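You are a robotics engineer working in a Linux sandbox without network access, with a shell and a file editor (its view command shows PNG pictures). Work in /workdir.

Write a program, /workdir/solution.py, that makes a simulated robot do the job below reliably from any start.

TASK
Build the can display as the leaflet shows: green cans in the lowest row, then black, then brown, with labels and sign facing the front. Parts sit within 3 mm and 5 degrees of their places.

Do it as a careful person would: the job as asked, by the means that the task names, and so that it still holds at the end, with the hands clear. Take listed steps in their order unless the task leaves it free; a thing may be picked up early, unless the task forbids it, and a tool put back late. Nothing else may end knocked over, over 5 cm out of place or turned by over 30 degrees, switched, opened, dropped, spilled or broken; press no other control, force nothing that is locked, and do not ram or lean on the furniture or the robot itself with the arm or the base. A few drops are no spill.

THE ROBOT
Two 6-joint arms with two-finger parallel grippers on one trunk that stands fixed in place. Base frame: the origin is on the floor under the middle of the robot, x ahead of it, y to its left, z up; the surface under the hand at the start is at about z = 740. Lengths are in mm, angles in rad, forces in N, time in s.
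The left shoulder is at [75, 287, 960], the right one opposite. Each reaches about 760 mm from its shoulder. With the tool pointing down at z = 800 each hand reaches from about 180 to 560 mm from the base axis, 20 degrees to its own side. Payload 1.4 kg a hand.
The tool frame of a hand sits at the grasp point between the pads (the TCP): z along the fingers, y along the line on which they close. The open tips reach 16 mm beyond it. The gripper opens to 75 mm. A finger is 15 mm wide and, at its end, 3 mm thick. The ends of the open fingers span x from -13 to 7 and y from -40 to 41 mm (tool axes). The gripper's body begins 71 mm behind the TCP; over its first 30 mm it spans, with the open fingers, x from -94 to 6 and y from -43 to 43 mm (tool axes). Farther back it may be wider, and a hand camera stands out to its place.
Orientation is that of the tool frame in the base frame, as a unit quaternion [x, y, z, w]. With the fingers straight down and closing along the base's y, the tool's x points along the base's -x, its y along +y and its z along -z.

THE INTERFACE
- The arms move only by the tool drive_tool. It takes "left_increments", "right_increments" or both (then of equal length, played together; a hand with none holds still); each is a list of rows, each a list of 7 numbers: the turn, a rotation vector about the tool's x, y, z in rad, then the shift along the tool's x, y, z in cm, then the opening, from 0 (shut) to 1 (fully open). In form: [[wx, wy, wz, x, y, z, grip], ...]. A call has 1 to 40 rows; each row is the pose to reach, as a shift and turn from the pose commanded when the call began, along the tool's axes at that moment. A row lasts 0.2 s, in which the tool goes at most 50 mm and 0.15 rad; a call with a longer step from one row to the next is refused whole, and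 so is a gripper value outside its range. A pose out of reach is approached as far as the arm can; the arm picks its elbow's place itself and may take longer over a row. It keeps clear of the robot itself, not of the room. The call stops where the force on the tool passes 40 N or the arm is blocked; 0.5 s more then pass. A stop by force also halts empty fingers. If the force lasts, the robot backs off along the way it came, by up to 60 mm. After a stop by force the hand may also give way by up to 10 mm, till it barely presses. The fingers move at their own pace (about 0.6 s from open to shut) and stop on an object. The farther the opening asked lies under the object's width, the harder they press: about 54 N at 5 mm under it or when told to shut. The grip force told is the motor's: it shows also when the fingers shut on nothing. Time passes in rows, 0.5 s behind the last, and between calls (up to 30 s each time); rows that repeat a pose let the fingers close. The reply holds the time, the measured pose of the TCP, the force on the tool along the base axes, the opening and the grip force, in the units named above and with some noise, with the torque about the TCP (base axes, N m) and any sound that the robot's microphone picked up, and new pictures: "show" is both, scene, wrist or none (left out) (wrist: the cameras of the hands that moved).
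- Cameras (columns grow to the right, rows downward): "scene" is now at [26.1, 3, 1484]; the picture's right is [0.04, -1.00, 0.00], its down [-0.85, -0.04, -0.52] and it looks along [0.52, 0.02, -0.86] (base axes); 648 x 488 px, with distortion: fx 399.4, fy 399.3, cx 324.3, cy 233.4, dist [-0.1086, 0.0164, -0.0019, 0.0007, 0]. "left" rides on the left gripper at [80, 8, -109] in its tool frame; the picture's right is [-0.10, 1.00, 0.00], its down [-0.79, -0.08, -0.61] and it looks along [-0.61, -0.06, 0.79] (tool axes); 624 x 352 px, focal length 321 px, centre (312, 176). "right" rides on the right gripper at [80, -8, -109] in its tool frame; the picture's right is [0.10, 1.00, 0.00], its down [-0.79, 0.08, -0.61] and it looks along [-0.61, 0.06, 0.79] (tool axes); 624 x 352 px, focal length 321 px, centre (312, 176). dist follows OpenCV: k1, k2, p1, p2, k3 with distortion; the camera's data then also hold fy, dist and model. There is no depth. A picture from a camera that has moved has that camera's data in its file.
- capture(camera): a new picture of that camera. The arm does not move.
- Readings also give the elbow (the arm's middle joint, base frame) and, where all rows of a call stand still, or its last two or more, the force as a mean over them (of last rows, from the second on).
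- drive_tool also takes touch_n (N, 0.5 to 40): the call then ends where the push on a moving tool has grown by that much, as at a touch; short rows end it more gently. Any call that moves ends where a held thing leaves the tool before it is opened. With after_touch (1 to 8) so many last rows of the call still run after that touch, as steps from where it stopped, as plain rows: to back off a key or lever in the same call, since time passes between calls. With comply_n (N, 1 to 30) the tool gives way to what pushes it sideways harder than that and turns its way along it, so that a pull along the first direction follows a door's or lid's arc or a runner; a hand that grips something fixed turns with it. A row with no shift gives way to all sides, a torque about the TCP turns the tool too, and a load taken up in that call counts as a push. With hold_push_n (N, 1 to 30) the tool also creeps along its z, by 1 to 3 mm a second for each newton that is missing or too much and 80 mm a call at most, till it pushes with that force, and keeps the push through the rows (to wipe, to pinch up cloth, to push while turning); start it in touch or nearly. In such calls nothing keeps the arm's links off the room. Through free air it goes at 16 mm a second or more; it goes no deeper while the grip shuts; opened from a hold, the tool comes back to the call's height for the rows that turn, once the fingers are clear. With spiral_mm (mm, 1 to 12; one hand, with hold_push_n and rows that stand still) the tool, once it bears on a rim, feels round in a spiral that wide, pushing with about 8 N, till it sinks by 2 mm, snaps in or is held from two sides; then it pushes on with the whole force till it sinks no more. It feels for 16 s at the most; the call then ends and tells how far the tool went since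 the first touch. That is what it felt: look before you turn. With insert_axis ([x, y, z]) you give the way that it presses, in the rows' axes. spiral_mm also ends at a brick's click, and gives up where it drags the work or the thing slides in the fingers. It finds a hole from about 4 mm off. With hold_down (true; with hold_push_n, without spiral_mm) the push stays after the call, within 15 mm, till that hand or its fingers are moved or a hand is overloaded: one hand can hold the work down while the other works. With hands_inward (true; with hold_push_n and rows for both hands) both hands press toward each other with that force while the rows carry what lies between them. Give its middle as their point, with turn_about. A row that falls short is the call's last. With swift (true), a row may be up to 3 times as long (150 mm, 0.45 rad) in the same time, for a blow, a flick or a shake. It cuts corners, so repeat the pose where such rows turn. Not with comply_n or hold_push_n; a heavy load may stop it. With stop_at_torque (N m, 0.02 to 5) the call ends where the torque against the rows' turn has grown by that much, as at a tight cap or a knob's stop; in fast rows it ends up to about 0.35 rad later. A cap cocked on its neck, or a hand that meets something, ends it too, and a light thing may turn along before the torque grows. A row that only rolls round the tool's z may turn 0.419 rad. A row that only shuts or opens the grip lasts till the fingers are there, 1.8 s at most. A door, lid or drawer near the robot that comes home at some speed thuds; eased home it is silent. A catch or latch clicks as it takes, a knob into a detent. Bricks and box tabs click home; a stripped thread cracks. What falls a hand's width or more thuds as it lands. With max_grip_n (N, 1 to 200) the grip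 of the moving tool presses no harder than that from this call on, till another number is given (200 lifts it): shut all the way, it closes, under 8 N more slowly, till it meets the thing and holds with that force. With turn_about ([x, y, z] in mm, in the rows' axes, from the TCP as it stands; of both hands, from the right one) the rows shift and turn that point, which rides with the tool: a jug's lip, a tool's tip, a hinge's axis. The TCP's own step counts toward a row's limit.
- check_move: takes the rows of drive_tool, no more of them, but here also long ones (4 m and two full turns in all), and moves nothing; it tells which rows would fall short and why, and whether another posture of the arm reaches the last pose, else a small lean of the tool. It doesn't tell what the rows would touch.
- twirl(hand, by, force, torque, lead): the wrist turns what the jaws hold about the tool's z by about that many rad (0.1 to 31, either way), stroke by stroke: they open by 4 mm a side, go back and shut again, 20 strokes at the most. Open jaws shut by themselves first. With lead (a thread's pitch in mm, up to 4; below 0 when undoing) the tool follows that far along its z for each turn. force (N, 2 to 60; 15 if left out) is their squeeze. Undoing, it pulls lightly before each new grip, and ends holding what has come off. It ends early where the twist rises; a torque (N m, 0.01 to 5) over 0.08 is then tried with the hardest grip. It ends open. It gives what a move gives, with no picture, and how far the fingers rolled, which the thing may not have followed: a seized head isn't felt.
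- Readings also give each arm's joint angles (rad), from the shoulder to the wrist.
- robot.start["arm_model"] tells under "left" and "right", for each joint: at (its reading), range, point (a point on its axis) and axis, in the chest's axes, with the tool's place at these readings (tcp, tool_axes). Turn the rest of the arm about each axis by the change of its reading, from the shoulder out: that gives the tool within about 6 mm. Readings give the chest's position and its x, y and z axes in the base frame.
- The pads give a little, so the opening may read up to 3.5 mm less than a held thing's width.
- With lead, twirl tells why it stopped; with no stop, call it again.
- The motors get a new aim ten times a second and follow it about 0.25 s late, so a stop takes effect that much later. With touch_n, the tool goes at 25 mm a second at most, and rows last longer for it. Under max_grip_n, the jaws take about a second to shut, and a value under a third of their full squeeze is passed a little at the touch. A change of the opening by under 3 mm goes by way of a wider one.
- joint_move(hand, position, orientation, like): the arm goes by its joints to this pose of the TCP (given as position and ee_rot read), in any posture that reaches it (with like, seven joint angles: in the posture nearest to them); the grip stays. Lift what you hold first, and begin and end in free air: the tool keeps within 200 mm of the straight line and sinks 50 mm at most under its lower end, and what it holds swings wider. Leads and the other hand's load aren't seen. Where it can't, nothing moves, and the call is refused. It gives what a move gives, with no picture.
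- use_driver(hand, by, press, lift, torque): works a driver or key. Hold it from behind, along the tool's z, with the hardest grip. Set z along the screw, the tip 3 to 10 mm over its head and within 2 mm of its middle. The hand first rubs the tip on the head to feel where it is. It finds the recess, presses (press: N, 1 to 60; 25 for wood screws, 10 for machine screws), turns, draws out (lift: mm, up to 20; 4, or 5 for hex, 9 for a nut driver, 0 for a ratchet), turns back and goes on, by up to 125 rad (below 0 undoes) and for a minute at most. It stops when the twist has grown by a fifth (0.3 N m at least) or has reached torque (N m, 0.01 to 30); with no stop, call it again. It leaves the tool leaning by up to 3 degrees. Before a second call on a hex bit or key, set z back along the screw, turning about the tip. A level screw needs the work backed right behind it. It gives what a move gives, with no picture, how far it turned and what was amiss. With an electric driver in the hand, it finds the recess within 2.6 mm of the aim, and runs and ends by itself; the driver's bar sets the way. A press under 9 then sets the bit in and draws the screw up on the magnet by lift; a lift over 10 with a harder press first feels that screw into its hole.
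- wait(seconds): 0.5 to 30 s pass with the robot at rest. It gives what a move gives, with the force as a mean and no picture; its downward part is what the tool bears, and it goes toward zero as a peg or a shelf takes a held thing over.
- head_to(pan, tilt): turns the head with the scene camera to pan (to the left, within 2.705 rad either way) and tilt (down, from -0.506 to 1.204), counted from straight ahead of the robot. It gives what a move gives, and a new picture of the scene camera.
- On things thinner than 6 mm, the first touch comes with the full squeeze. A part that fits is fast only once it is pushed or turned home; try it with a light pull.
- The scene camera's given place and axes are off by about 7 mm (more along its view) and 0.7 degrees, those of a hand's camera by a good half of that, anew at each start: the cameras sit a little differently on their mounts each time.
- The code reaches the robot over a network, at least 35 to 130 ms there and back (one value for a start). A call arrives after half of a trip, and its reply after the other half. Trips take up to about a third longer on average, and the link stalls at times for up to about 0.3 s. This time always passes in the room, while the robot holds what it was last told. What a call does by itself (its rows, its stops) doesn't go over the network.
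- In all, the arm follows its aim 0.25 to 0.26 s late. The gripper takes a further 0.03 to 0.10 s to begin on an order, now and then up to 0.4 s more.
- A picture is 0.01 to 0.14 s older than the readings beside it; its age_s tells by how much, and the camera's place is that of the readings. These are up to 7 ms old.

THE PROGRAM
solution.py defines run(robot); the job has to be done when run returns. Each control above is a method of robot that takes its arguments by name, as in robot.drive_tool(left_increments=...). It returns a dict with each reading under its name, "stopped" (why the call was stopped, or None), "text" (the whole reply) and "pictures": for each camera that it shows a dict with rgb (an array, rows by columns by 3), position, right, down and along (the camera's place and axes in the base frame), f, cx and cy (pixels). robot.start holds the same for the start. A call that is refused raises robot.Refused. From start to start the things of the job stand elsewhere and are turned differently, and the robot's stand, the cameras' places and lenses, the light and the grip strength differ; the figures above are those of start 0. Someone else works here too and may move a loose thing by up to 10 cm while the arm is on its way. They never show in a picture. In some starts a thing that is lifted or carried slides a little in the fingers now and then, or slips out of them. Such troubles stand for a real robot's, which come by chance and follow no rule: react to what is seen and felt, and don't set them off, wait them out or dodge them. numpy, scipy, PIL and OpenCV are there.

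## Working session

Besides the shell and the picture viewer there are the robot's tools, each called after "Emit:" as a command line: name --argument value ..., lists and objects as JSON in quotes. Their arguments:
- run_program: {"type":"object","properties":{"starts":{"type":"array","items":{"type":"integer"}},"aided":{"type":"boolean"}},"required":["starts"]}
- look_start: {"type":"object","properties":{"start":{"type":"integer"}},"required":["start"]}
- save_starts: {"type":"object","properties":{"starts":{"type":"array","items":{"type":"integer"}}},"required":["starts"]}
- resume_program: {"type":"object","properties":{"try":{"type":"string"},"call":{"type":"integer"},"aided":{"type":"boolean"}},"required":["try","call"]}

Start 0 reads:
t: 0.0
left_position: [249.2, 105.9, 1023.4]
left_ee_rot: [0.008, 1.0, -0.007, -0.003]
left_contact_force: [-0.5, -0.3, 0.0]
left_moment: [-0.01, -0.04, -0.02]
left_grip_width: 75.1
left_gripper_force: 0.1
left_joint angles: [0.688, 0.129, 0.0, 1.517, 1.491, 1.557, 0.672]
left_elbow: [102.0, 266.2, 1222.1]
right_position: [360.6, -215.0, 966.0]
right_ee_rot: [-0.003, 1.0, 0.007, -0.002]
right_contact_force: [0.5, 0.1, 0.2]
right_moment: [-0.01, 0.01, 0.02]
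right_grip_width: 75.1
right_gripper_force: 0.0
right_joint angles: [0.236, 0.319, 0.0, 1.51, 1.312, 1.555, 0.229]
right_elbow: [159.9, -275.9, 1211.1]
chest position: [0.1, 0.1, 960.2]
chest axes: [[1.0, 0.0, 0.0], [0.0, 1.0, 0.0], [0.0, 0.0, 1.0]]
head pan, tilt: [0.042, 1.026]
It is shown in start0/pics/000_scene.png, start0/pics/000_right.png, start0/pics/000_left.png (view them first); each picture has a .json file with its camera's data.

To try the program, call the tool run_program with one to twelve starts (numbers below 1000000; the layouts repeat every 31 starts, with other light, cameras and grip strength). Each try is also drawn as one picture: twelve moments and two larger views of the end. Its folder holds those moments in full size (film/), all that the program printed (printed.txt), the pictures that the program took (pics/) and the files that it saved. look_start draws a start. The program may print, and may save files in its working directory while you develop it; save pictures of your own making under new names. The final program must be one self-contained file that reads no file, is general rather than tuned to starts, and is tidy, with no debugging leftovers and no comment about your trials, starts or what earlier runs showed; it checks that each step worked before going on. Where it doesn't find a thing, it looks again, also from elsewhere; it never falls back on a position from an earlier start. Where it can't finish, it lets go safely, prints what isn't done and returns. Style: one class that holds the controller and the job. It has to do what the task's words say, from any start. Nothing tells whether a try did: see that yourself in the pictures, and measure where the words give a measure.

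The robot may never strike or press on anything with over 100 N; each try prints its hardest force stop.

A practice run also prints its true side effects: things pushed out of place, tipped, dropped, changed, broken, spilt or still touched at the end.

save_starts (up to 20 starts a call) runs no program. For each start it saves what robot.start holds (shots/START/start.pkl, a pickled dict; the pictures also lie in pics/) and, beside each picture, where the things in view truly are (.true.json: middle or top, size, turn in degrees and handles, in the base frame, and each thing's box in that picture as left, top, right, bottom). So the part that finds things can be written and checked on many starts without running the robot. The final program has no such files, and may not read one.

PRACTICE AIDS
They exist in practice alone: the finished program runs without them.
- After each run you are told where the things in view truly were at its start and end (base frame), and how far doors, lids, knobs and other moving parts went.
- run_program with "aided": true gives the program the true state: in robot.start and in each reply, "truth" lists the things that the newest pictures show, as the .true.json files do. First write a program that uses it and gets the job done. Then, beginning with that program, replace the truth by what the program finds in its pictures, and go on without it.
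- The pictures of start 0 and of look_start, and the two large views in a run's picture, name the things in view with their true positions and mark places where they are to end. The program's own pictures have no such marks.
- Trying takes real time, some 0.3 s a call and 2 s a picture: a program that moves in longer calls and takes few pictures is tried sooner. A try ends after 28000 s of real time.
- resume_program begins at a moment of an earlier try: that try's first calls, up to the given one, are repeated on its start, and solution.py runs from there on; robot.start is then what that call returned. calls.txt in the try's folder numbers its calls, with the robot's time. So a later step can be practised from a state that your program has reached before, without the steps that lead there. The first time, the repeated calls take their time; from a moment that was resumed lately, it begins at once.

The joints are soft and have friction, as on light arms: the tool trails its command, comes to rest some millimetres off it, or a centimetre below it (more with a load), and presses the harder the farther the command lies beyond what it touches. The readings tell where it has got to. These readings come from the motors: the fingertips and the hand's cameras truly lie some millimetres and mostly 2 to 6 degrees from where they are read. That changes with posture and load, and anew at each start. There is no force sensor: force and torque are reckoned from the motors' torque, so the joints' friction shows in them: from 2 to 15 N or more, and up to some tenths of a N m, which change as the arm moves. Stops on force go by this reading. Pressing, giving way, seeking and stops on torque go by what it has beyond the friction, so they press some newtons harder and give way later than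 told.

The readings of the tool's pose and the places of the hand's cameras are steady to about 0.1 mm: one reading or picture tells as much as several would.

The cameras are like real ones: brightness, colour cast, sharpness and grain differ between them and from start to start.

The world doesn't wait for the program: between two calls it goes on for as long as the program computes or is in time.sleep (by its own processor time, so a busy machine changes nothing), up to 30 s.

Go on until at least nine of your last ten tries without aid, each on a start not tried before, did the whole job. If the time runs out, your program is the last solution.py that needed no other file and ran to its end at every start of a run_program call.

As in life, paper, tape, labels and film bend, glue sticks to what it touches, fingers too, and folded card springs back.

```bash
cd /workdir; ls -laR . | head -50; cat start0/pics/*.json; nproc; free -g; python3 -c "import cv2, scipy, numpy; print(cv2.__version__, scipy.__version__, numpy.__version__)"; python3 --version
```

```text
.:
total 16
drwxr-xr-x  4 agent agent 4096 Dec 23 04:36 .
drwxr-xr-x 22 root  root  4096 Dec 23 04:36 ..
drwxr-xr-x  2 agent agent 4096 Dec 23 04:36 pics
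drwxr-xr-x  3 agent agent 4096 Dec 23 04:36 start0

./pics:
total 8
drwxr-xr-x 2 agent agent 4096 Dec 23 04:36 .
drwxr-xr-x 4 agent agent 4096 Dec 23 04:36 ..

./start0:
total 12
drwxr-xr-x 3 agent agent 4096 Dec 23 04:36 .
drwxr-xr-x 4 agent agent 4096 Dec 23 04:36 ..
drwxr-xr-x 2 agent agent 4096 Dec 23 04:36 pics

./start0/pics:
total 1104
drwxr-xr-x 2 agent agent   4096 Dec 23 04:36 .
drwxr-xr-x 3 agent agent   4096 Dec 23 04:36 ..
-rw-r--r-- 1 agent agent    195 Jan  1  1970 000_left.json
-rw-r--r-- 1 agent agent 340460 Jan  1  1970 000_left.png
-rw-r--r-- 1 agent agent    196 Jan  1  1970 000_right.json
-rw-r--r-- 1 agent agent 346504 Jan  1  1970 000_right.png
-rw-r--r-- 1 agent agent    272 Jan  1  1970 000_scene.json
-rw-r--r-- 1 agent agent 415780 Jan  1  1970 000_scene.png
{"position": [170.7, 116.4, 1133.9], "right": [0.1136, 0.9934, -0.0156], "down": [0.789, -0.0807, 0.6091], "along": [0.6038, -0.0815, -0.793], "f": 320.8, "cx": 312.0, "cy": 176.0, "age_s": 0.04}{"position": [281.4, -224.9, 1075.5], "right": [-0.1042, 0.9945, 0.015], "down": [0.7893, 0.0735, 0.6095], "along": [0.6051, 0.0754, -0.7926], "f": 320.8, "cx": 312.0, "cy": 176.0, "age_s": 0.037}{"position": [26.1, 3.0, 1484.0], "right": [0.0411, -0.9992, 0.0], "down": [-0.8546, -0.0351, -0.5182], "along": [0.5177, 0.0213, -0.8553], "f": 399.4, "cx": 324.3, "cy": 233.4, "fy": 399.3, "dist": [-0.1086, 0.0164, -0.0019, 0.0007, 0], "model": "radial", "age_s": 0.048}2
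               total        used        free      shared  buff/cache   available
Mem:               3           0           3           0           0           3
Swap:              0           0           0
4.12.0 1.16.1 2.3.5
Python 3.13.15
```

View /workdir/start0/pics/000_scene.png

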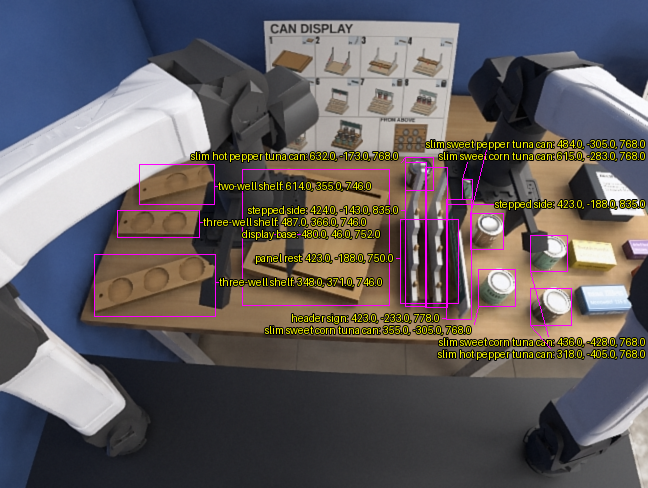

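View /workdir/start0/pics/000_right.png

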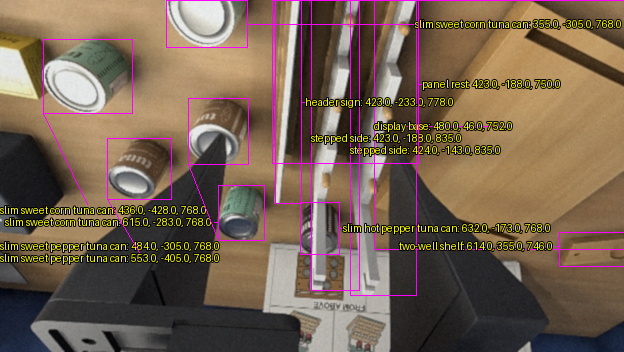

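View /workdir/start0/pics/000_left.png

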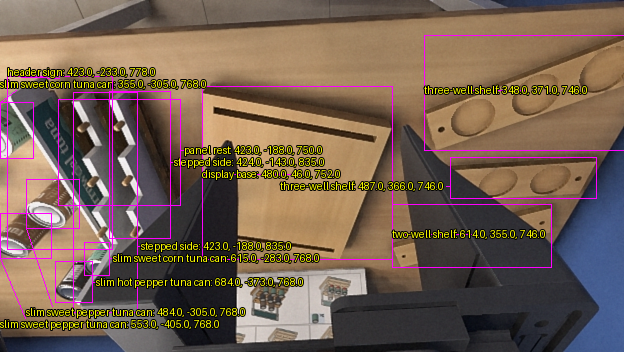

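Emit:
save_starts --starts '[0,1,2,3,4,5,6,7,8,9,10,11,12,13,14,15,16,17,18,19]'

```text
shots/0: start.pkl, pics/000_scene.true.json, pics/000_right.true.json, pics/000_left.true.json
shots/1: start.pkl, pics/000_scene.true.json, pics/000_right.true.json, pics/000_left.true.json
shots/2: start.pkl, pics/000_scene.true.json, pics/000_right.true.json, pics/000_left.true.json
shots/3: start.pkl, pics/000_scene.true.json, pics/000_right.true.json, pics/000_left.true.json
shots/4: start.pkl, pics/000_scene.true.json, pics/000_right.true.json, pics/000_left.true.json
shots/5: start.pkl, pics/000_scene.true.json, pics/000_right.true.json, pics/000_left.true.json
shots/6: start.pkl, pics/000_scene.true.json, pics/000_right.true.json, pics/000_left.true.json
shots/7: start.pkl, pics/000_scene.true.json, pics/000_right.true.json, pics/000_left.true.json
shots/8: start.pkl, pics/000_scene.true.json, pics/000_right.true.json, pics/000_left.true.json
shots/9: start.pkl, pics/000_scene.true.json, pics/000_right.true.json, pics/000_left.true.json
shots/10: start.pkl, pics/000_scene.true.json, pics/000_right.true.json, pics/000_left.true.json
shots/11: start.pkl, pics/000_scene.true.json, pics/000_right.true.json, pics/000_left.true.json
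shots/12: start.pkl, pics/000_scene.true.json, pics/000_right.true.json, pics/000_left.true.json
shots/13: start.pkl, pics/000_scene.true.json, pics/000_right.true.json, pics/000_left.true.json
shots/14: start.pkl, pics/000_scene.true.json, pics/000_right.true.json, pics/000_left.true.json
shots/15: start.pkl, pics/000_scene.true.json, pics/000_right.true.json, pics/000_left.true.json
shots/16: start.pkl, pics/000_scene.true.json, pics/000_right.true.json, pics/000_left.true.json
shots/17: start.pkl, pics/000_scene.true.json, pics/000_right.true.json, pics/000_left.true.json
shots/18: start.pkl, pics/000_scene.true.json, pics/000_right.true.json, pics/000_left.true.json
shots/19: start.pkl, pics/000_scene.true.json, pics/000_right.true.json, pics/000_left.true.json
```

Emit:
look_start --start 1

```text
t: 0.0
left_position: [270.7, 39.5, 963.3]
left_ee_rot: [0.007, 1.0, -0.001, 0.007]
left_contact_force: [-0.1, 0.6, 0.1]
left_moment: [0.01, 0.01, 0.0]
left_grip_width: 75.0
left_gripper_force: 0.1
left_joint angles: [0.801, 0.346, 0.0, 1.48, 1.304, 1.58, 0.787]
left_elbow: [136.1, 221.1, 1208.1]
right_position: [253.1, -590.4, 961.7]
right_ee_rot: [0.009, 1.0, -0.006, 0.003]
right_contact_force: [-0.2, 0.5, -0.4]
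right_moment: [-0.02, 0.01, -0.03]
right_grip_width: 75.0
right_gripper_force: 0.1
right_joint angles: [-0.885, 0.389, 0.0, 1.431, 1.307, 1.574, -0.869]
right_elbow: [136.0, -393.0, 1204.1]
chest position: [0.2, -0.0, 960.1]
chest axes: [[1.0, 0.0, 0.0], [0.0, 1.0, 0.0], [0.0, 0.0, 1.0]]
head pan, tilt: [-0.161, 1.018]
pictures: runs/002_start1/pics/000_scene.png, runs/002_start1/pics/000_right.png, runs/002_start1/pics/000_left.png
```

```bash
cd /workdir; ls shots/0 shots/0/pics; python3 -c "
import json
for c in ['scene']:
    d=json.load(open(f'shots/0/pics/000_{c}.true.json'))
    print(json.dumps(d)[:8000])
"; python3 -c "
import pickle
d=pickle.load(open('shots/0/start.pkl','rb'))
for k,v in d.items():
    if k=='pictures':
        for c,p in v.items(): print(c,{a:(b if a!='rgb' else b.shape) for a,b in p.items()})
    else: print(k,':',v)
"
```

```text
shots/0:
pics
start.pkl

shots/0/pics:
000_left.json
000_left.png
000_left.true.json
000_right.json
000_right.png
000_right.true.json
000_scene.json
000_scene.png
000_scene.true.json
{"time_s": 0.0, "things": [{"name": "display base", "centre": [480.0, 46.0, 752.0], "size": [270.0, 240.0, 25.0], "yaw": 166.0, "tilt": 0, "foot_top_z": [740.0, 765.0], "box": [242, 169, 389, 305]}, {"name": "stepped side", "centre": [424.0, -143.0, 835.0], "size": [210.0, 9.0, 175.0], "yaw": -1.0, "tilt": 0, "foot_top_z": [748.0, 923.0], "box": [405, 162, 426, 306]}, {"name": "stepped side", "centre": [423.0, -188.0, 835.0], "size": [210.0, 9.0, 175.0], "yaw": -1.0, "tilt": 0, "foot_top_z": [748.0, 923.0], "box": [425, 167, 447, 307]}, {"name": "three-well shelf", "centre": [348.0, 371.0, 746.0], "size": [256.0, 60.0, 12.0], "yaw": -68.0, "tilt": 0, "foot_top_z": [740.0, 752.0], "box": [94, 254, 215, 316]}, {"name": "slim sweet corn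 tuna can", "centre": [355.0, -305.0, 768.0], "size": [53.0, 53.0, 56.0], "yaw": -125.0, "tilt": 0, "foot_top_z": [740.0, 796.0], "box": [478, 269, 515, 306]}, {"name": "slim sweet corn tuna can", "centre": [436.0, -428.0, 768.0], "size": [53.0, 53.0, 56.0], "yaw": -74.0, "tilt": 0, "foot_top_z": [740.0, 796.0], "box": [530, 235, 567, 271]}, {"name": "slim sweet corn tuna can", "centre": [615.0, -283.0, 768.0], "size": [53.0, 53.0, 56.0], "yaw": -31.0, "tilt": 0, "foot_top_z": [740.0, 796.0], "box": [462, 179, 472, 199]}, {"name": "three-well shelf", "centre": [487.0, 366.0, 746.0], "size": [256.0, 60.0, 12.0], "yaw": -88.0, "tilt": 0, "foot_top_z": [740.0, 752.0], "box": [117, 210, 199, 237]}, {"name": "slim hot pepper tuna can", "centre": [318.0, -405.0, 768.0], "size": [53.0, 53.0, 56.0], "yaw": -74.0, "tilt": 0, "foot_top_z": [740.0, 796.0], "box": [530, 288, 571, 325]}, {"name": "slim hot pepper tuna can", "centre": [632.0, -173.0, 768.0], "size": [53.0, 53.0, 56.0], "yaw": -38.0, "tilt": 0, "foot_top_z": [740.0, 796.0], "box": [405, 157, 433, 190]}, {"name": "slim hot pepper tuna can", "centre": [684.0, -373.0, 768.0], "size": [53.0, 53.0, 56.0], "yaw": 31.0, "tilt": 0, "foot_top_z": [740.0, 796.0]}, {"name": "two-well shelf", "centre": [614.0, 355.0, 746.0], "size": [256.0, 60.0, 12.0], "yaw": -70.0, "tilt": 0, "foot_top_z": [740.0, 752.0], "box": [139, 164, 214, 204]}, {"name": "slim sweet pepper tuna can", "centre": [484.0, -305.0, 768.0], "size": [53.0, 53.0, 56.0], "yaw": -61.0, "tilt": 0, "foot_top_z": [740.0, 796.0], "box": [470, 213, 503, 249]}, {"name": "slim sweet pepper tuna can", "centre": [553.0, -405.0, 768.0], "size": [53.0, 53.0, 56.0], "yaw": -110.0, "tilt": 0, "foot_top_z": [740.0, 796.0]}, {"name": "header sign", "centre": [423.0, -233.0, 778.0],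 "size": [256.0, 5.0, 60.0], "yaw": 179.0, "tilt": 0, "foot_top_z": [748.0, 808.0], "box": [446, 199, 471, 319]}, {"name": "panel rest", "centre": [423.0, -188.0, 750.0], "size": [120.0, 180.0, 20.0], "yaw": -91.0, "tilt": 0, "foot_top_z": [740.0, 760.0], "box": [400, 219, 458, 303]}]}
stopped : None
text : t: 0.0
left_position: [249.2, 105.9, 1023.4]
left_ee_rot: [0.008, 1.0, -0.007, -0.003]
left_contact_force: [-0.5, -0.3, 0.0]
left_moment: [-0.01, -0.04, -0.02]
left_grip_width: 75.1
left_gripper_force: 0.1
left_joint angles: [0.688, 0.129, 0.0, 1.517, 1.491, 1.557, 0.672]
left_elbow: [102.0, 266.2, 1222.1]
right_position: [360.6, -215.0, 966.0]
right_ee_rot: [-0.003, 1.0, 0.007, -0.002]
right_contact_force: [0.5, 0.1, 0.2]
right_moment: [-0.01, 0.01, 0.02]
right_grip_width: 75.1
right_gripper_force: 0.0
right_joint angles: [0.236, 0.319, 0.0, 1.51, 1.312, 1.555, 0.229]
right_elbow: [159.9, -275.9, 1211.1]
chest position: [0.1, 0.1, 960.2]
chest axes: [[1.0, 0.0, 0.0], [0.0, 1.0, 0.0], [0.0, 0.0, 1.0]]
head pan, tilt: [0.042, 1.026]
t : 0.0
left_position : [249.2, 105.9, 1023.4]
left_ee_rot : [0.008, 1.0, -0.007, -0.003]
left_contact_force : [-0.5, -0.3, 0.0]
left_moment : [-0.01, -0.04, -0.02]
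left_grip_width : 75.1
left_gripper_force : 0.1
left_joint angles : [0.688, 0.129, 0.0, 1.517, 1.491, 1.557, 0.672]
left_elbow : [102.0, 266.2, 1222.1]
right_position : [360.6, -215.0, 966.0]
right_ee_rot : [-0.003, 1.0, 0.007, -0.002]
right_contact_force : [0.5, 0.1, 0.2]
right_moment : [-0.01, 0.01, 0.02]
right_grip_width : 75.1
right_gripper_force : 0.0
right_joint angles : [0.236, 0.319, 0.0, 1.51, 1.312, 1.555, 0.229]
right_elbow : [159.9, -275.9, 1211.1]
chest position : [0.1, 0.1, 960.2]
chest axes : [[1.0, 0.0, 0.0], [0.0, 1.0, 0.0], [0.0, 0.0, 1.0]]
head pan, tilt : [0.042, 1.026]
scene {'position': array([  26.1,    3. , 1484. ]), 'right': array([ 0.0411, -0.9992,  0.    ]), 'down': array([-0.8546, -0.0351, -0.5182]), 'along': array([ 0.5177,  0.0213, -0.8553]), 'f': 399.4, 'cx': 324.3, 'cy': 233.4, 'fy': 399.3, 'dist': array([-0.1086,  0.0164, -0.0019,  0.0007,  0.    ]), 'model': 'radial', 'age_s': 0.048, 'rgb': (488, 648, 3)}
right {'position': array([ 281.4, -224.9, 1075.5]), 'right': array([-0.1042,  0.9945,  0.015 ]), 'down': array([0.7893, 0.0735, 0.6095]), 'along': array([ 0.6051,  0.0754, -0.7926]), 'f': 320.8, 'cx': 312.0, 'cy': 176.0, 'age_s': 0.037, 'rgb': (352, 624, 3)}
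left {'position': array([ 170.7,  116.4, 1133.9]), 'right': array([ 0.1136,  0.9934, -0.0156]), 'down': array([ 0.789 , -0.0807,  0.6091]), 'along': array([ 0.6038, -0.0815, -0.793 ]), 'f': 320.8, 'cx': 312.0, 'cy': 176.0, 'age_s': 0.04, 'rgb': (352, 624, 3)}
arm_model : {'left': {'at': [0.68818, 0.12846, 0.0, 1.51634, 1.49121, 1.55648, 0.67213], 'range': [[-2.58309, 3.01942], [-1.53589, 2.05949], [0.0, 0.0], [0.03491, 3.05433], [-1.53589, 1.53589], [0.03491, 3.10669], [-2.05949, 2.05949]], 'point': [[60.0, 300.0, -40.9], [75.4, 287.3, 0.0], [75.4, 287.3, 0.0], [101.6, 265.8, 261.8], [293.7, 107.8, 303.6], [324.5, 82.5, 229.8], [293.9, 107.0, 194.3]], 'axis': [[0.0, 0.0, -1.0], [0.6352, 0.7724, 0.0], [0.0, 0.0, 0.0], [0.6352, 0.7724, 0.0], [0.6352, 0.7724, 0.0], [0.7724, -0.6351, 0.0056], [0.0048, 0.0146, 0.9999]], 'slides': [False, False, False, False, False, False, False], 'tcp': [249.2, 105.8, 63.5], 'tool_axes': [[-0.9999, 0.0162, 0.0045], [0.0161, 0.9998, -0.0146], [-0.0048, -0.0146, -0.9999]]}, 'right': {'at': [0.2351, 0.3194, 0.0, 1.51006, 1.31266, 1.55561, 0.22846], 'range': [[-2.58309, 3.01942], [-1.53589, 2.05949], [0.0, 0.0], [0.03491, 3.05433], [-1.53589, 1.53589], [0.03491, 3.10669], [-2.05949, 2.05949]], 'point': [[60.0, -300.0, -40.9], [79.4, -295.3, 0.0], [79.4, -295.3, 0.0], [160.1, -276.0, 250.6], [405.3, -217.3, 246.0], [443.7, -208.1, 171.9], [405.1, -216.8, 136.7]], 'axis': [[0.0, 0.0, 1.0], [-0.2329, 0.9725, 0.0], [0.0, 0.0, 0.0], [-0.2329, 0.9725, 0.0], [-0.2329, 0.9725, 0.0], [-0.9725, -0.2329, 0.0007], [-0.0042, 0.0146, -0.9999]], 'slides': [False, False, False, False, False, False, False], 'tcp': [360.6, -215.2, 5.9], 'tool_axes': [[-1.0, -0.0066, 0.0041], [-0.0066, 0.9999, 0.0146], [-0.0042, 0.0146, -0.9999]]}}
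```

View /workdir/runs/002_start1/pics/000_scene.png

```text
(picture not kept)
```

Emit:
save_starts --starts '[20,21,22,23,24,25,26,27,28,29,30]'

```text
shots/20: start.pkl, pics/000_scene.true.json, pics/000_right.true.json, pics/000_left.true.json
shots/21: start.pkl, pics/000_scene.true.json, pics/000_right.true.json, pics/000_left.true.json
shots/22: start.pkl, pics/000_scene.true.json, pics/000_right.true.json, pics/000_left.true.json
shots/23: start.pkl, pics/000_scene.true.json, pics/000_right.true.json, pics/000_left.true.json
shots/24: start.pkl, pics/000_scene.true.json, pics/000_right.true.json, pics/000_left.true.json
shots/25: start.pkl, pics/000_scene.true.json, pics/000_right.true.json, pics/000_left.true.json
shots/26: start.pkl, pics/000_scene.true.json, pics/000_right.true.json, pics/000_left.true.json
shots/27: start.pkl, pics/000_scene.true.json, pics/000_right.true.json, pics/000_left.true.json
shots/28: start.pkl, pics/000_scene.true.json, pics/000_right.true.json, pics/000_left.true.json
shots/29: start.pkl, pics/000_scene.true.json, pics/000_right.true.json, pics/000_left.true.json
shots/30: start.pkl, pics/000_scene.true.json, pics/000_right.true.json, pics/000_left.true.json
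```

```bash
cd /workdir; mkdir -p dev; cat > dev/mont.py <<'E'
import pickle, numpy as np, cv2, json, glob
for g,rng in enumerate([range(0,9),range(9,18),range(18,27),range(27,31)]):
    ims=[]
    for s in rng:
        d=pickle.load(open(f'shots/{s}/start.pkl','rb'))
        im=d['pictures']['scene']['rgb'][:,:,::-1].copy()
        cv2.putText(im,str(s),(10,30),0,1,(0,255,255),2)
        ims.append(im)
    while len(ims)%3: ims.append(ims[0]*0)
    cv2.imwrite(f'dev/m{g}.png',np.vstack([np.hstack(ims[i:i+3]) for i in range(0,len(ims),3)]))
for s in range(31):
    T={}
    for c in ['scene','left','right']:
        for t in json.load(open(f'shots/{s}/pics/000_{c}.true.json'))['things']:
            T[(t['name'],tuple(t['centre']))]=t
    print('---',s)
    print('; '.join(f"{k[0].replace('slim ','').replace(' tuna can','')} {int(t['centre'][0])},{int(t['centre'][1])} y{int(t['yaw'])}" + (f" z{t['foot_top_z']} {t['size']}" if 'base' in k[0] else '') for k,t in sorted(T.items())))
E
sleep 60; python3 dev/mont.py
```

```text
--- 0
display base 480,46 y166 z[740.0, 765.0] [270.0, 240.0, 25.0]; header sign 423,-233 y179; panel rest 423,-188 y-91; hot pepper 318,-405 y-74; hot pepper 632,-173 y-38; hot pepper 684,-373 y31; sweet corn 355,-305 y-125; sweet corn 436,-428 y-74; sweet corn 615,-283 y-31; sweet pepper 484,-305 y-61; sweet pepper 553,-405 y-110; stepped side 423,-188 y-1; stepped side 424,-143 y-1; three-well shelf 348,371 y-68; three-well shelf 487,366 y-88; two-well shelf 614,355 y-70
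--- 1
display base 380,-2 y-90 z[740.0, 765.0] [270.0, 240.0, 25.0]; header sign 527,-282 y-178; hot pepper 283,-469 y-145; hot pepper 487,-353 y-47; hot pepper 556,-447 y-128; sweet corn 345,-257 y-143; sweet corn 388,-437 y-65; sweet corn 610,-350 y-18; sweet pepper 398,-354 y-29; sweet pepper 471,-437 y-125; stepped side 523,-192 y2; stepped side 525,-237 y2; three-well shelf 326,309 y-91; three-well shelf 419,303 y-94; tuna fillet tin 290,-580 y-87; two-well shelf 552,295 y-81
--- 2
display base 366,-1 y-170 z[740.0, 765.0] [270.0, 240.0, 25.0]; header sign 449,-273 y-177; hot pepper 277,-455 y-32; hot pepper 510,-351 y-10; hot pepper 594,-456 y-132; sweet corn 275,-335 y-123; sweet corn 388,-437 y-65; sweet corn 655,-300 y-11; sweet pepper 366,-354 y-28; sweet pepper 474,-448 y-122; stepped side 444,-183 y3; stepped side 446,-228 y3; three-well shelf 308,307 y102; three-well shelf 434,315 y-82; tuna fillet tin 290,-580 y-87; two-well shelf 595,251 y-91
--- 3
display base 373,124 y174 z[740.0, 765.0] [270.0, 240.0, 25.0]; header sign 435,-130 y-180; hot pepper 286,-322 y-136; hot pepper 511,-200 y-68; hot pepper 616,-285 y-116; sweet corn 300,-204 y-105; sweet corn 395,-281 y-91; sweet corn 615,-192 y-22; sweet pepper 422,-202 y-40; sweet pepper 485,-291 y-151; stepped side 435,-85 y0; stepped side 435,-40 y0; three-well shelf 286,426 y-96; three-well shelf 452,439 y-66; tuna fillet tin 290,-430 y-87; two-well shelf 616,225 y-82
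--- 4
display base 496,87 y-95 z[740.0, 765.0] [270.0, 240.0, 25.0]; header sign 497,-180 y-179; hot pepper 348,-377 y168; hot pepper 571,-257 y-77; hot pepper 655,-348 y-118; sweet corn 316,-223 y-122; sweet corn 425,-343 y-87; sweet corn 729,-232 y-57; sweet pepper 418,-259 y-50; sweet pepper 525,-355 y-147; stepped side 495,-90 y1; stepped side 496,-135 y1; three-well shelf 369,389 y-98; three-well shelf 469,406 y-88; tuna fillet tin 340,-480 y-87; two-well shelf 560,391 y-90
--- 5
display base 550,107 y-171 z[740.0, 765.0] [270.0, 240.0, 25.0]; header sign 479,-168 y180; hot pepper 339,-346 y-38; hot pepper 528,-246 y-13; hot pepper 646,-310 y-157; sweet corn 352,-253 y-134; sweet corn 438,-337 y-65; sweet corn 657,-181 y-68; sweet pepper 438,-255 y-45; sweet pepper 546,-338 y-127; stepped side 479,-123 y0; stepped side 479,-78 y0; three-well shelf 347,407 y-104; three-well shelf 470,399 y-93; tuna fillet tin 340,-480 y-87; two-well shelf 560,400 y-91
--- 6
display base 378,50 y-85 z[740.0, 765.0] [270.0, 240.0, 25.0]; header sign 435,-230 y-180; hot pepper 305,-401 y-56; hot pepper 487,-309 y-15; hot pepper 654,-382 y-110; sweet corn 305,-305 y-125; sweet corn 390,-424 y-83; sweet corn 657,-297 y-25; sweet pepper 388,-305 y-45; sweet pepper 512,-387 y-126; stepped side 435,-185 y0; stepped side 435,-140 y0; three-well shelf 299,351 y95; three-well shelf 452,340 y-91; tuna fillet tin 290,-530 y-87; two-well shelf 650,352 y-86
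--- 7
display base 344,6 y-89 z[740.0, 765.0] [270.0, 240.0, 25.0]; header sign 368,-274 y-176; panel rest 365,-229 y-86; hot pepper 214,-474 y5; hot pepper 438,-349 y-49; hot pepper 571,-417 y-125; sweet corn 235,-366 y-88; sweet corn 334,-461 y-61; sweet corn 558,-311 y-47; sweet pepper 331,-366 y-40; sweet pepper 430,-451 y-113; stepped side 362,-184 y4; stepped side 365,-229 y4; three-well shelf 234,312 y-89; three-well shelf 353,324 y-90; two-well shelf 464,308 y-92
--- 8
display base 488,-13 y-6 z[740.0, 765.0] [270.0, 240.0, 25.0]; header sign 489,-276 y-176; hot pepper 358,-454 y-82; hot pepper 521,-355 y-45; hot pepper 661,-436 y-115; sweet corn 342,-350 y-125; sweet corn 440,-468 y-72; sweet corn 604,-351 y-45; sweet pepper 433,-359 y-46; sweet pepper 560,-455 y161; stepped side 483,-186 y4; stepped side 486,-231 y4; three-well shelf 336,309 y-103; three-well shelf 506,302 y-102; tuna fillet tin 340,-580 y-87; two-well shelf 702,264 y-147
--- 9
display base 493,87 y2 z[740.0, 765.0] [270.0, 240.0, 25.0]; header sign 439,-173 y179; hot pepper 350,-346 y-103; hot pepper 521,-255 y-45; hot pepper 715,-323 y-151; sweet corn 310,-246 y-126; sweet corn 438,-337 y-65; sweet corn 604,-255 y-45; sweet pepper 405,-251 y-24; sweet pepper 583,-350 y-126; stepped side 440,-128 y-1; stepped side 441,-83 y-1; three-well shelf 302,383 y91; three-well shelf 441,396 y-119; tuna fillet tin 340,-480 y-87; two-well shelf 683,350 y-35
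--- 10
display base 479,31 y174 z[740.0, 765.0] [270.0, 240.0, 25.0]; header sign 378,-225 y-178; hot pepper 281,-424 y-55; hot pepper 577,-208 y-53; hot pepper 589,-426 y-95; sweet corn 291,-298 y-124; sweet corn 388,-407 y-69; sweet corn 613,-294 y-79; sweet pepper 433,-296 y-32; sweet pepper 517,-344 y-104; stepped side 374,-135 y2; stepped side 376,-180 y2; three-well shelf 266,318 y-88; three-well shelf 443,333 y-69; tuna fillet tin 290,-530 y-87; two-well shelf 597,369 y-91
--- 11
display base 374,39 y-91 z[740.0, 765.0] [270.0, 240.0, 25.0]; header sign 501,-235 y179; panel rest 502,-190 y-91; hot pepper 303,-417 y29; hot pepper 471,-305 y-45; hot pepper 670,-296 y-118; sweet corn 279,-313 y-86; sweet corn 321,-181 y-99; sweet corn 554,-305 y-45; sweet pepper 381,-316 y-39; sweet pepper 444,-416 y-116; stepped side 502,-190 y-1; stepped side 503,-145 y-1; three-well shelf 294,338 y-81; three-well shelf 454,329 y-95; two-well shelf 604,328 y78
--- 12
display base 375,46 y92 z[740.0, 765.0] [270.0, 240.0, 25.0]; header sign 356,-236 y-180; panel rest 356,-191 y-90; hot pepper 227,-414 y-51; hot pepper 421,-305 y-45; hot pepper 571,-411 y-157; sweet corn 255,-305 y-125; sweet corn 338,-434 y-95; sweet corn 621,-280 y-53; sweet pepper 338,-305 y-45; sweet pepper 455,-381 y-102; stepped side 355,-146 y0; stepped side 356,-191 y0; three-well shelf 279,362 y-87; three-well shelf 370,334 y-89; two-well shelf 574,419 y-160
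--- 13
display base 412,-15 y93 z[740.0, 765.0] [270.0, 240.0, 25.0]; header sign 439,-280 y-178; panel rest 438,-235 y-88; hot pepper 266,-469 y-52; hot pepper 524,-353 y-65; hot pepper 669,-383 y-99; sweet corn 266,-351 y-128; sweet corn 388,-437 y-65; sweet corn 618,-291 y-24; sweet pepper 410,-353 y-50; sweet pepper 496,-455 y-106; stepped side 437,-190 y2; stepped side 438,-235 y2; three-well shelf 291,273 y-88; three-well shelf 426,291 y98; two-well shelf 524,299 y-90
--- 14
display base 505,90 y-97 z[740.0, 765.0] [270.0, 240.0, 25.0]; header sign 535,-180 y-180; hot pepper 369,-369 y-62; hot pepper 571,-255 y-45; hot pepper 688,-347 y-150; sweet corn 405,-255 y-125; sweet corn 488,-337 y-65; sweet corn 733,-240 y-16; sweet pepper 488,-250 y93; sweet pepper 597,-343 y-125; stepped side 535,-135 y0; stepped side 535,-90 y0; three-well shelf 396,399 y112; three-well shelf 541,388 y-92; tuna fillet tin 390,-480 y-87; two-well shelf 628,390 y-89
--- 15
display base 426,42 y-87 z[740.0, 765.0] [270.0, 240.0, 25.0]; header sign 467,-230 y178; hot pepper 337,-422 y-45; hot pepper 521,-305 y-45; hot pepper 736,-340 y-8; sweet corn 355,-305 y-125; sweet corn 438,-387 y-65; sweet corn 610,-307 y-75; sweet pepper 438,-305 y-45; sweet pepper 542,-423 y-144; stepped side 468,-185 y-2; stepped side 470,-140 y-2; three-well shelf 352,355 y-77; three-well shelf 487,343 y-89; tuna fillet tin 340,-530 y-87; two-well shelf 634,321 y-87
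--- 16
display base 473,-17 y176 z[740.0, 765.0] [270.0, 240.0, 25.0]; header sign 504,-275 y-175; hot pepper 334,-435 y-74; hot pepper 540,-350 y-48; hot pepper 619,-449 y-92; sweet corn 330,-339 y-119; sweet corn 438,-437 y-65; sweet corn 669,-344 y-29; sweet pepper 443,-350 y-36; sweet pepper 544,-450 y-100; stepped side 497,-185 y5; stepped side 500,-230 y5; three-well shelf 323,276 y-82; three-well shelf 450,316 y-94; tuna fillet tin 340,-580 y-87; two-well shelf 589,312 y-80
--- 17
display base 503,110 y-178 z[740.0, 765.0] [270.0, 240.0, 25.0]; header sign 480,-164 y-165; hot pepper 282,-372 y-69; hot pepper 471,-255 y-45; hot pepper 571,-371 y-97; sweet corn 296,-142 y-127; sweet corn 388,-337 y-65; sweet corn 554,-255 y-45; sweet pepper 295,-247 y-40; sweet pepper 480,-361 y-130; stepped side 457,-77 y15; stepped side 469,-120 y15; three-well shelf 279,395 y-84; three-well shelf 288,72 y-83; tuna fillet tin 290,-480 y-87; two-well shelf 518,358 y171
--- 18
display base 320,77 y179 z[740.0, 765.0] [270.0, 240.0, 25.0]; header sign 321,-176 y-177; panel rest 319,-131 y-87; hot pepper 224,-364 y-39; hot pepper 502,-157 y-10; hot pepper 537,-284 y-118; sweet corn 244,-247 y-119; sweet corn 338,-337 y-65; sweet corn 626,-241 y-20; sweet pepper 343,-249 y-33; sweet pepper 425,-271 y-102; stepped side 317,-86 y3; stepped side 319,-131 y3; three-well shelf 247,347 y-69; three-well shelf 401,356 y-83; two-well shelf 543,333 y103
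--- 19
display base 436,-3 y-84 z[740.0, 765.0] [270.0, 240.0, 25.0]; header sign 378,-283 y178; hot pepper 279,-457 y86; hot pepper 563,-285 y-68; hot pepper 576,-377 y-153; sweet corn 281,-346 y-88; sweet corn 388,-437 y-65; sweet corn 672,-272 y-97; sweet pepper 366,-355 y-40; sweet pepper 534,-470 y-139; stepped side 379,-238 y-2; stepped side 381,-193 y-2; three-well shelf 347,294 y-84; three-well shelf 626,149 y93; tuna fillet tin 290,-580 y-87; two-well shelf 508,304 y-87
--- 20
display base 439,-1 y175 z[740.0, 765.0] [270.0, 240.0, 25.0]; header sign 423,-274 y-174; hot pepper 289,-449 y-88; hot pepper 471,-355 y-45; hot pepper 617,-463 y-96; sweet corn 305,-355 y-125; sweet corn 388,-437 y-65; sweet corn 573,-347 y-47; sweet pepper 388,-355 y-45; sweet pepper 532,-467 y-117; stepped side 414,-184 y6; stepped side 419,-229 y6; three-well shelf 307,278 y103; three-well shelf 432,286 y-94; tuna fillet tin 290,-580 y-87; two-well shelf 568,317 y67
--- 21
display base 490,106 y-1 z[740.0, 765.0] [270.0, 240.0, 25.0]; header sign 505,-161 y-178; hot pepper 290,-227 y-47; hot pepper 496,-237 y-45; hot pepper 580,-310 y-99; sweet corn 317,-113 y23; sweet corn 380,-349 y-71; sweet corn 675,-243 y-36; sweet pepper 380,-243 y-48; sweet pepper 466,-344 y-112; stepped side 503,-71 y2; stepped side 504,-116 y2; three-well shelf 297,300 y-92; three-well shelf 435,388 y-75; tuna fillet tin 290,-480 y-87; two-well shelf 641,470 y2
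--- 22
display base 475,-10 y8 z[740.0, 765.0] [270.0, 240.0, 25.0]; header sign 473,-279 y-176; panel rest 470,-234 y-86; hot pepper 311,-437 y-60; hot pepper 521,-355 y-45; hot pepper 716,-381 y-147; sweet corn 325,-341 y-114; sweet corn 438,-437 y-65; sweet corn 619,-348 y-46; sweet pepper 433,-353 y-42; sweet pepper 556,-432 y-87; stepped side 468,-189 y4; stepped side 470,-234 y4; three-well shelf 362,307 y-92; three-well shelf 464,314 y-92; two-well shelf 693,273 y-84
--- 23
display base 452,-20 y-88 z[740.0, 765.0] [270.0, 240.0, 25.0]; header sign 490,-284 y179; hot pepper 323,-462 y-76; hot pepper 521,-355 y-45; hot pepper 602,-456 y-108; sweet corn 353,-353 y-149; sweet corn 438,-437 y-65; sweet corn 655,-354 y-78; sweet pepper 438,-355 y-45; sweet pepper 521,-437 y-125; stepped side 491,-239 y-1; stepped side 491,-194 y-1; three-well shelf 363,286 y111; three-well shelf 521,279 y-89; tuna fillet tin 340,-580 y-87; two-well shelf 632,275 y102
--- 24
display base 367,7 y-92 z[740.0, 765.0] [270.0, 240.0, 25.0]; header sign 339,-263 y173; panel rest 344,-218 y-97; hot pepper 235,-471 y-60; hot pepper 450,-341 y-29; hot pepper 587,-392 y-111; sweet corn 216,-353 y-119; sweet corn 338,-437 y-65; sweet corn 632,-259 y-105; sweet pepper 323,-342 y-42; sweet pepper 454,-439 y-154; stepped side 344,-218 y-7; stepped side 349,-173 y-7; three-well shelf 250,292 y-74; three-well shelf 361,314 y-89; two-well shelf 472,309 y-97
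--- 25
display base 427,6 y-5 z[740.0, 765.0] [270.0, 240.0, 25.0]; header sign 494,-282 y-178; hot pepper 352,-434 y-79; hot pepper 523,-353 y-43; hot pepper 628,-474 y-95; sweet corn 349,-353 y-122; sweet corn 438,-437 y-65; sweet corn 725,-273 y-10; sweet pepper 439,-354 y-74; sweet pepper 608,-355 y-118; stepped side 490,-192 y2; stepped side 492,-237 y2; three-well shelf 343,295 y-75; three-well shelf 465,306 y-86; tuna fillet tin 340,-580 y-87; two-well shelf 559,294 y-89
--- 26
display base 491,-9 y-98 z[740.0, 765.0] [270.0, 240.0, 25.0]; header sign 485,-280 y-180; hot pepper 357,-455 y-78; hot pepper 540,-353 y-48; hot pepper 689,-448 y-145; sweet corn 339,-354 y-128; sweet corn 438,-437 y-65; sweet corn 633,-337 y-43; sweet pepper 434,-350 y-42; sweet pepper 604,-463 y-105; stepped side 485,-235 y0; stepped side 485,-190 y0; three-well shelf 307,256 y89; three-well shelf 459,292 y-97; tuna fillet tin 340,-580 y-87; two-well shelf 569,293 y-93
--- 27
display base 362,86 y90 z[740.0, 765.0] [270.0, 240.0, 25.0]; header sign 425,-184 y178; panel rest 426,-139 y-92; hot pepper 259,-358 y-67; hot pepper 471,-255 y-45; hot pepper 650,-294 y-161; sweet corn 305,-255 y-125; sweet corn 388,-337 y-65; sweet corn 659,-195 y-46; sweet pepper 388,-255 y-45; sweet pepper 471,-336 y-108; stepped side 426,-139 y-2; stepped side 428,-94 y-2; three-well shelf 313,389 y-104; three-well shelf 430,384 y-90; two-well shelf 582,373 y-110
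--- 28
display base 565,143 y86 z[740.0, 765.0] [270.0, 240.0, 25.0]; header sign 486,-124 y177; hot pepper 337,-298 y-65; hot pepper 536,-198 y-40; hot pepper 679,-294 y-155; sweet corn 342,-184 y-102; sweet corn 438,-287 y-65; sweet corn 656,-189 y-68; sweet pepper 436,-198 y-47; sweet pepper 584,-303 y-130; stepped side 489,-79 y-3; stepped side 491,-34 y-3; three-well shelf 338,277 y98; three-well shelf 434,437 y-91; tuna fillet tin 340,-430 y-87; two-well shelf 651,445 y-105
--- 29
display base 472,88 y-95 z[740.0, 765.0] [270.0, 240.0, 25.0]; header sign 452,-183 y179; hot pepper 285,-359 y-70; hot pepper 471,-255 y-45; hot pepper 651,-292 y-123; sweet corn 263,-243 y-1; sweet corn 388,-337 y-65; sweet corn 554,-255 y-45; sweet pepper 386,-254 y-67; sweet pepper 555,-360 y-110; stepped side 453,-138 y-1; stepped side 454,-93 y-1; three-well shelf 311,390 y-75; three-well shelf 435,413 y-86; tuna fillet tin 290,-480 y-87; two-well shelf 620,398 y-107
--- 30
display base 493,46 y-94 z[740.0, 765.0] [270.0, 240.0, 25.0]; header sign 493,-224 y-178; panel rest 492,-179 y-88; hot pepper 328,-380 y-76; hot pepper 567,-293 y-73; hot pepper 736,-377 y-150; sweet corn 340,-295 y-108; sweet corn 438,-387 y-65; sweet corn 688,-233 y-63; sweet pepper 312,-187 y-40; sweet pepper 558,-420 y-159; stepped side 490,-134 y2; stepped side 492,-179 y2; three-well shelf 314,283 y90; three-well shelf 442,346 y-93; two-well shelf 639,362 y109
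```

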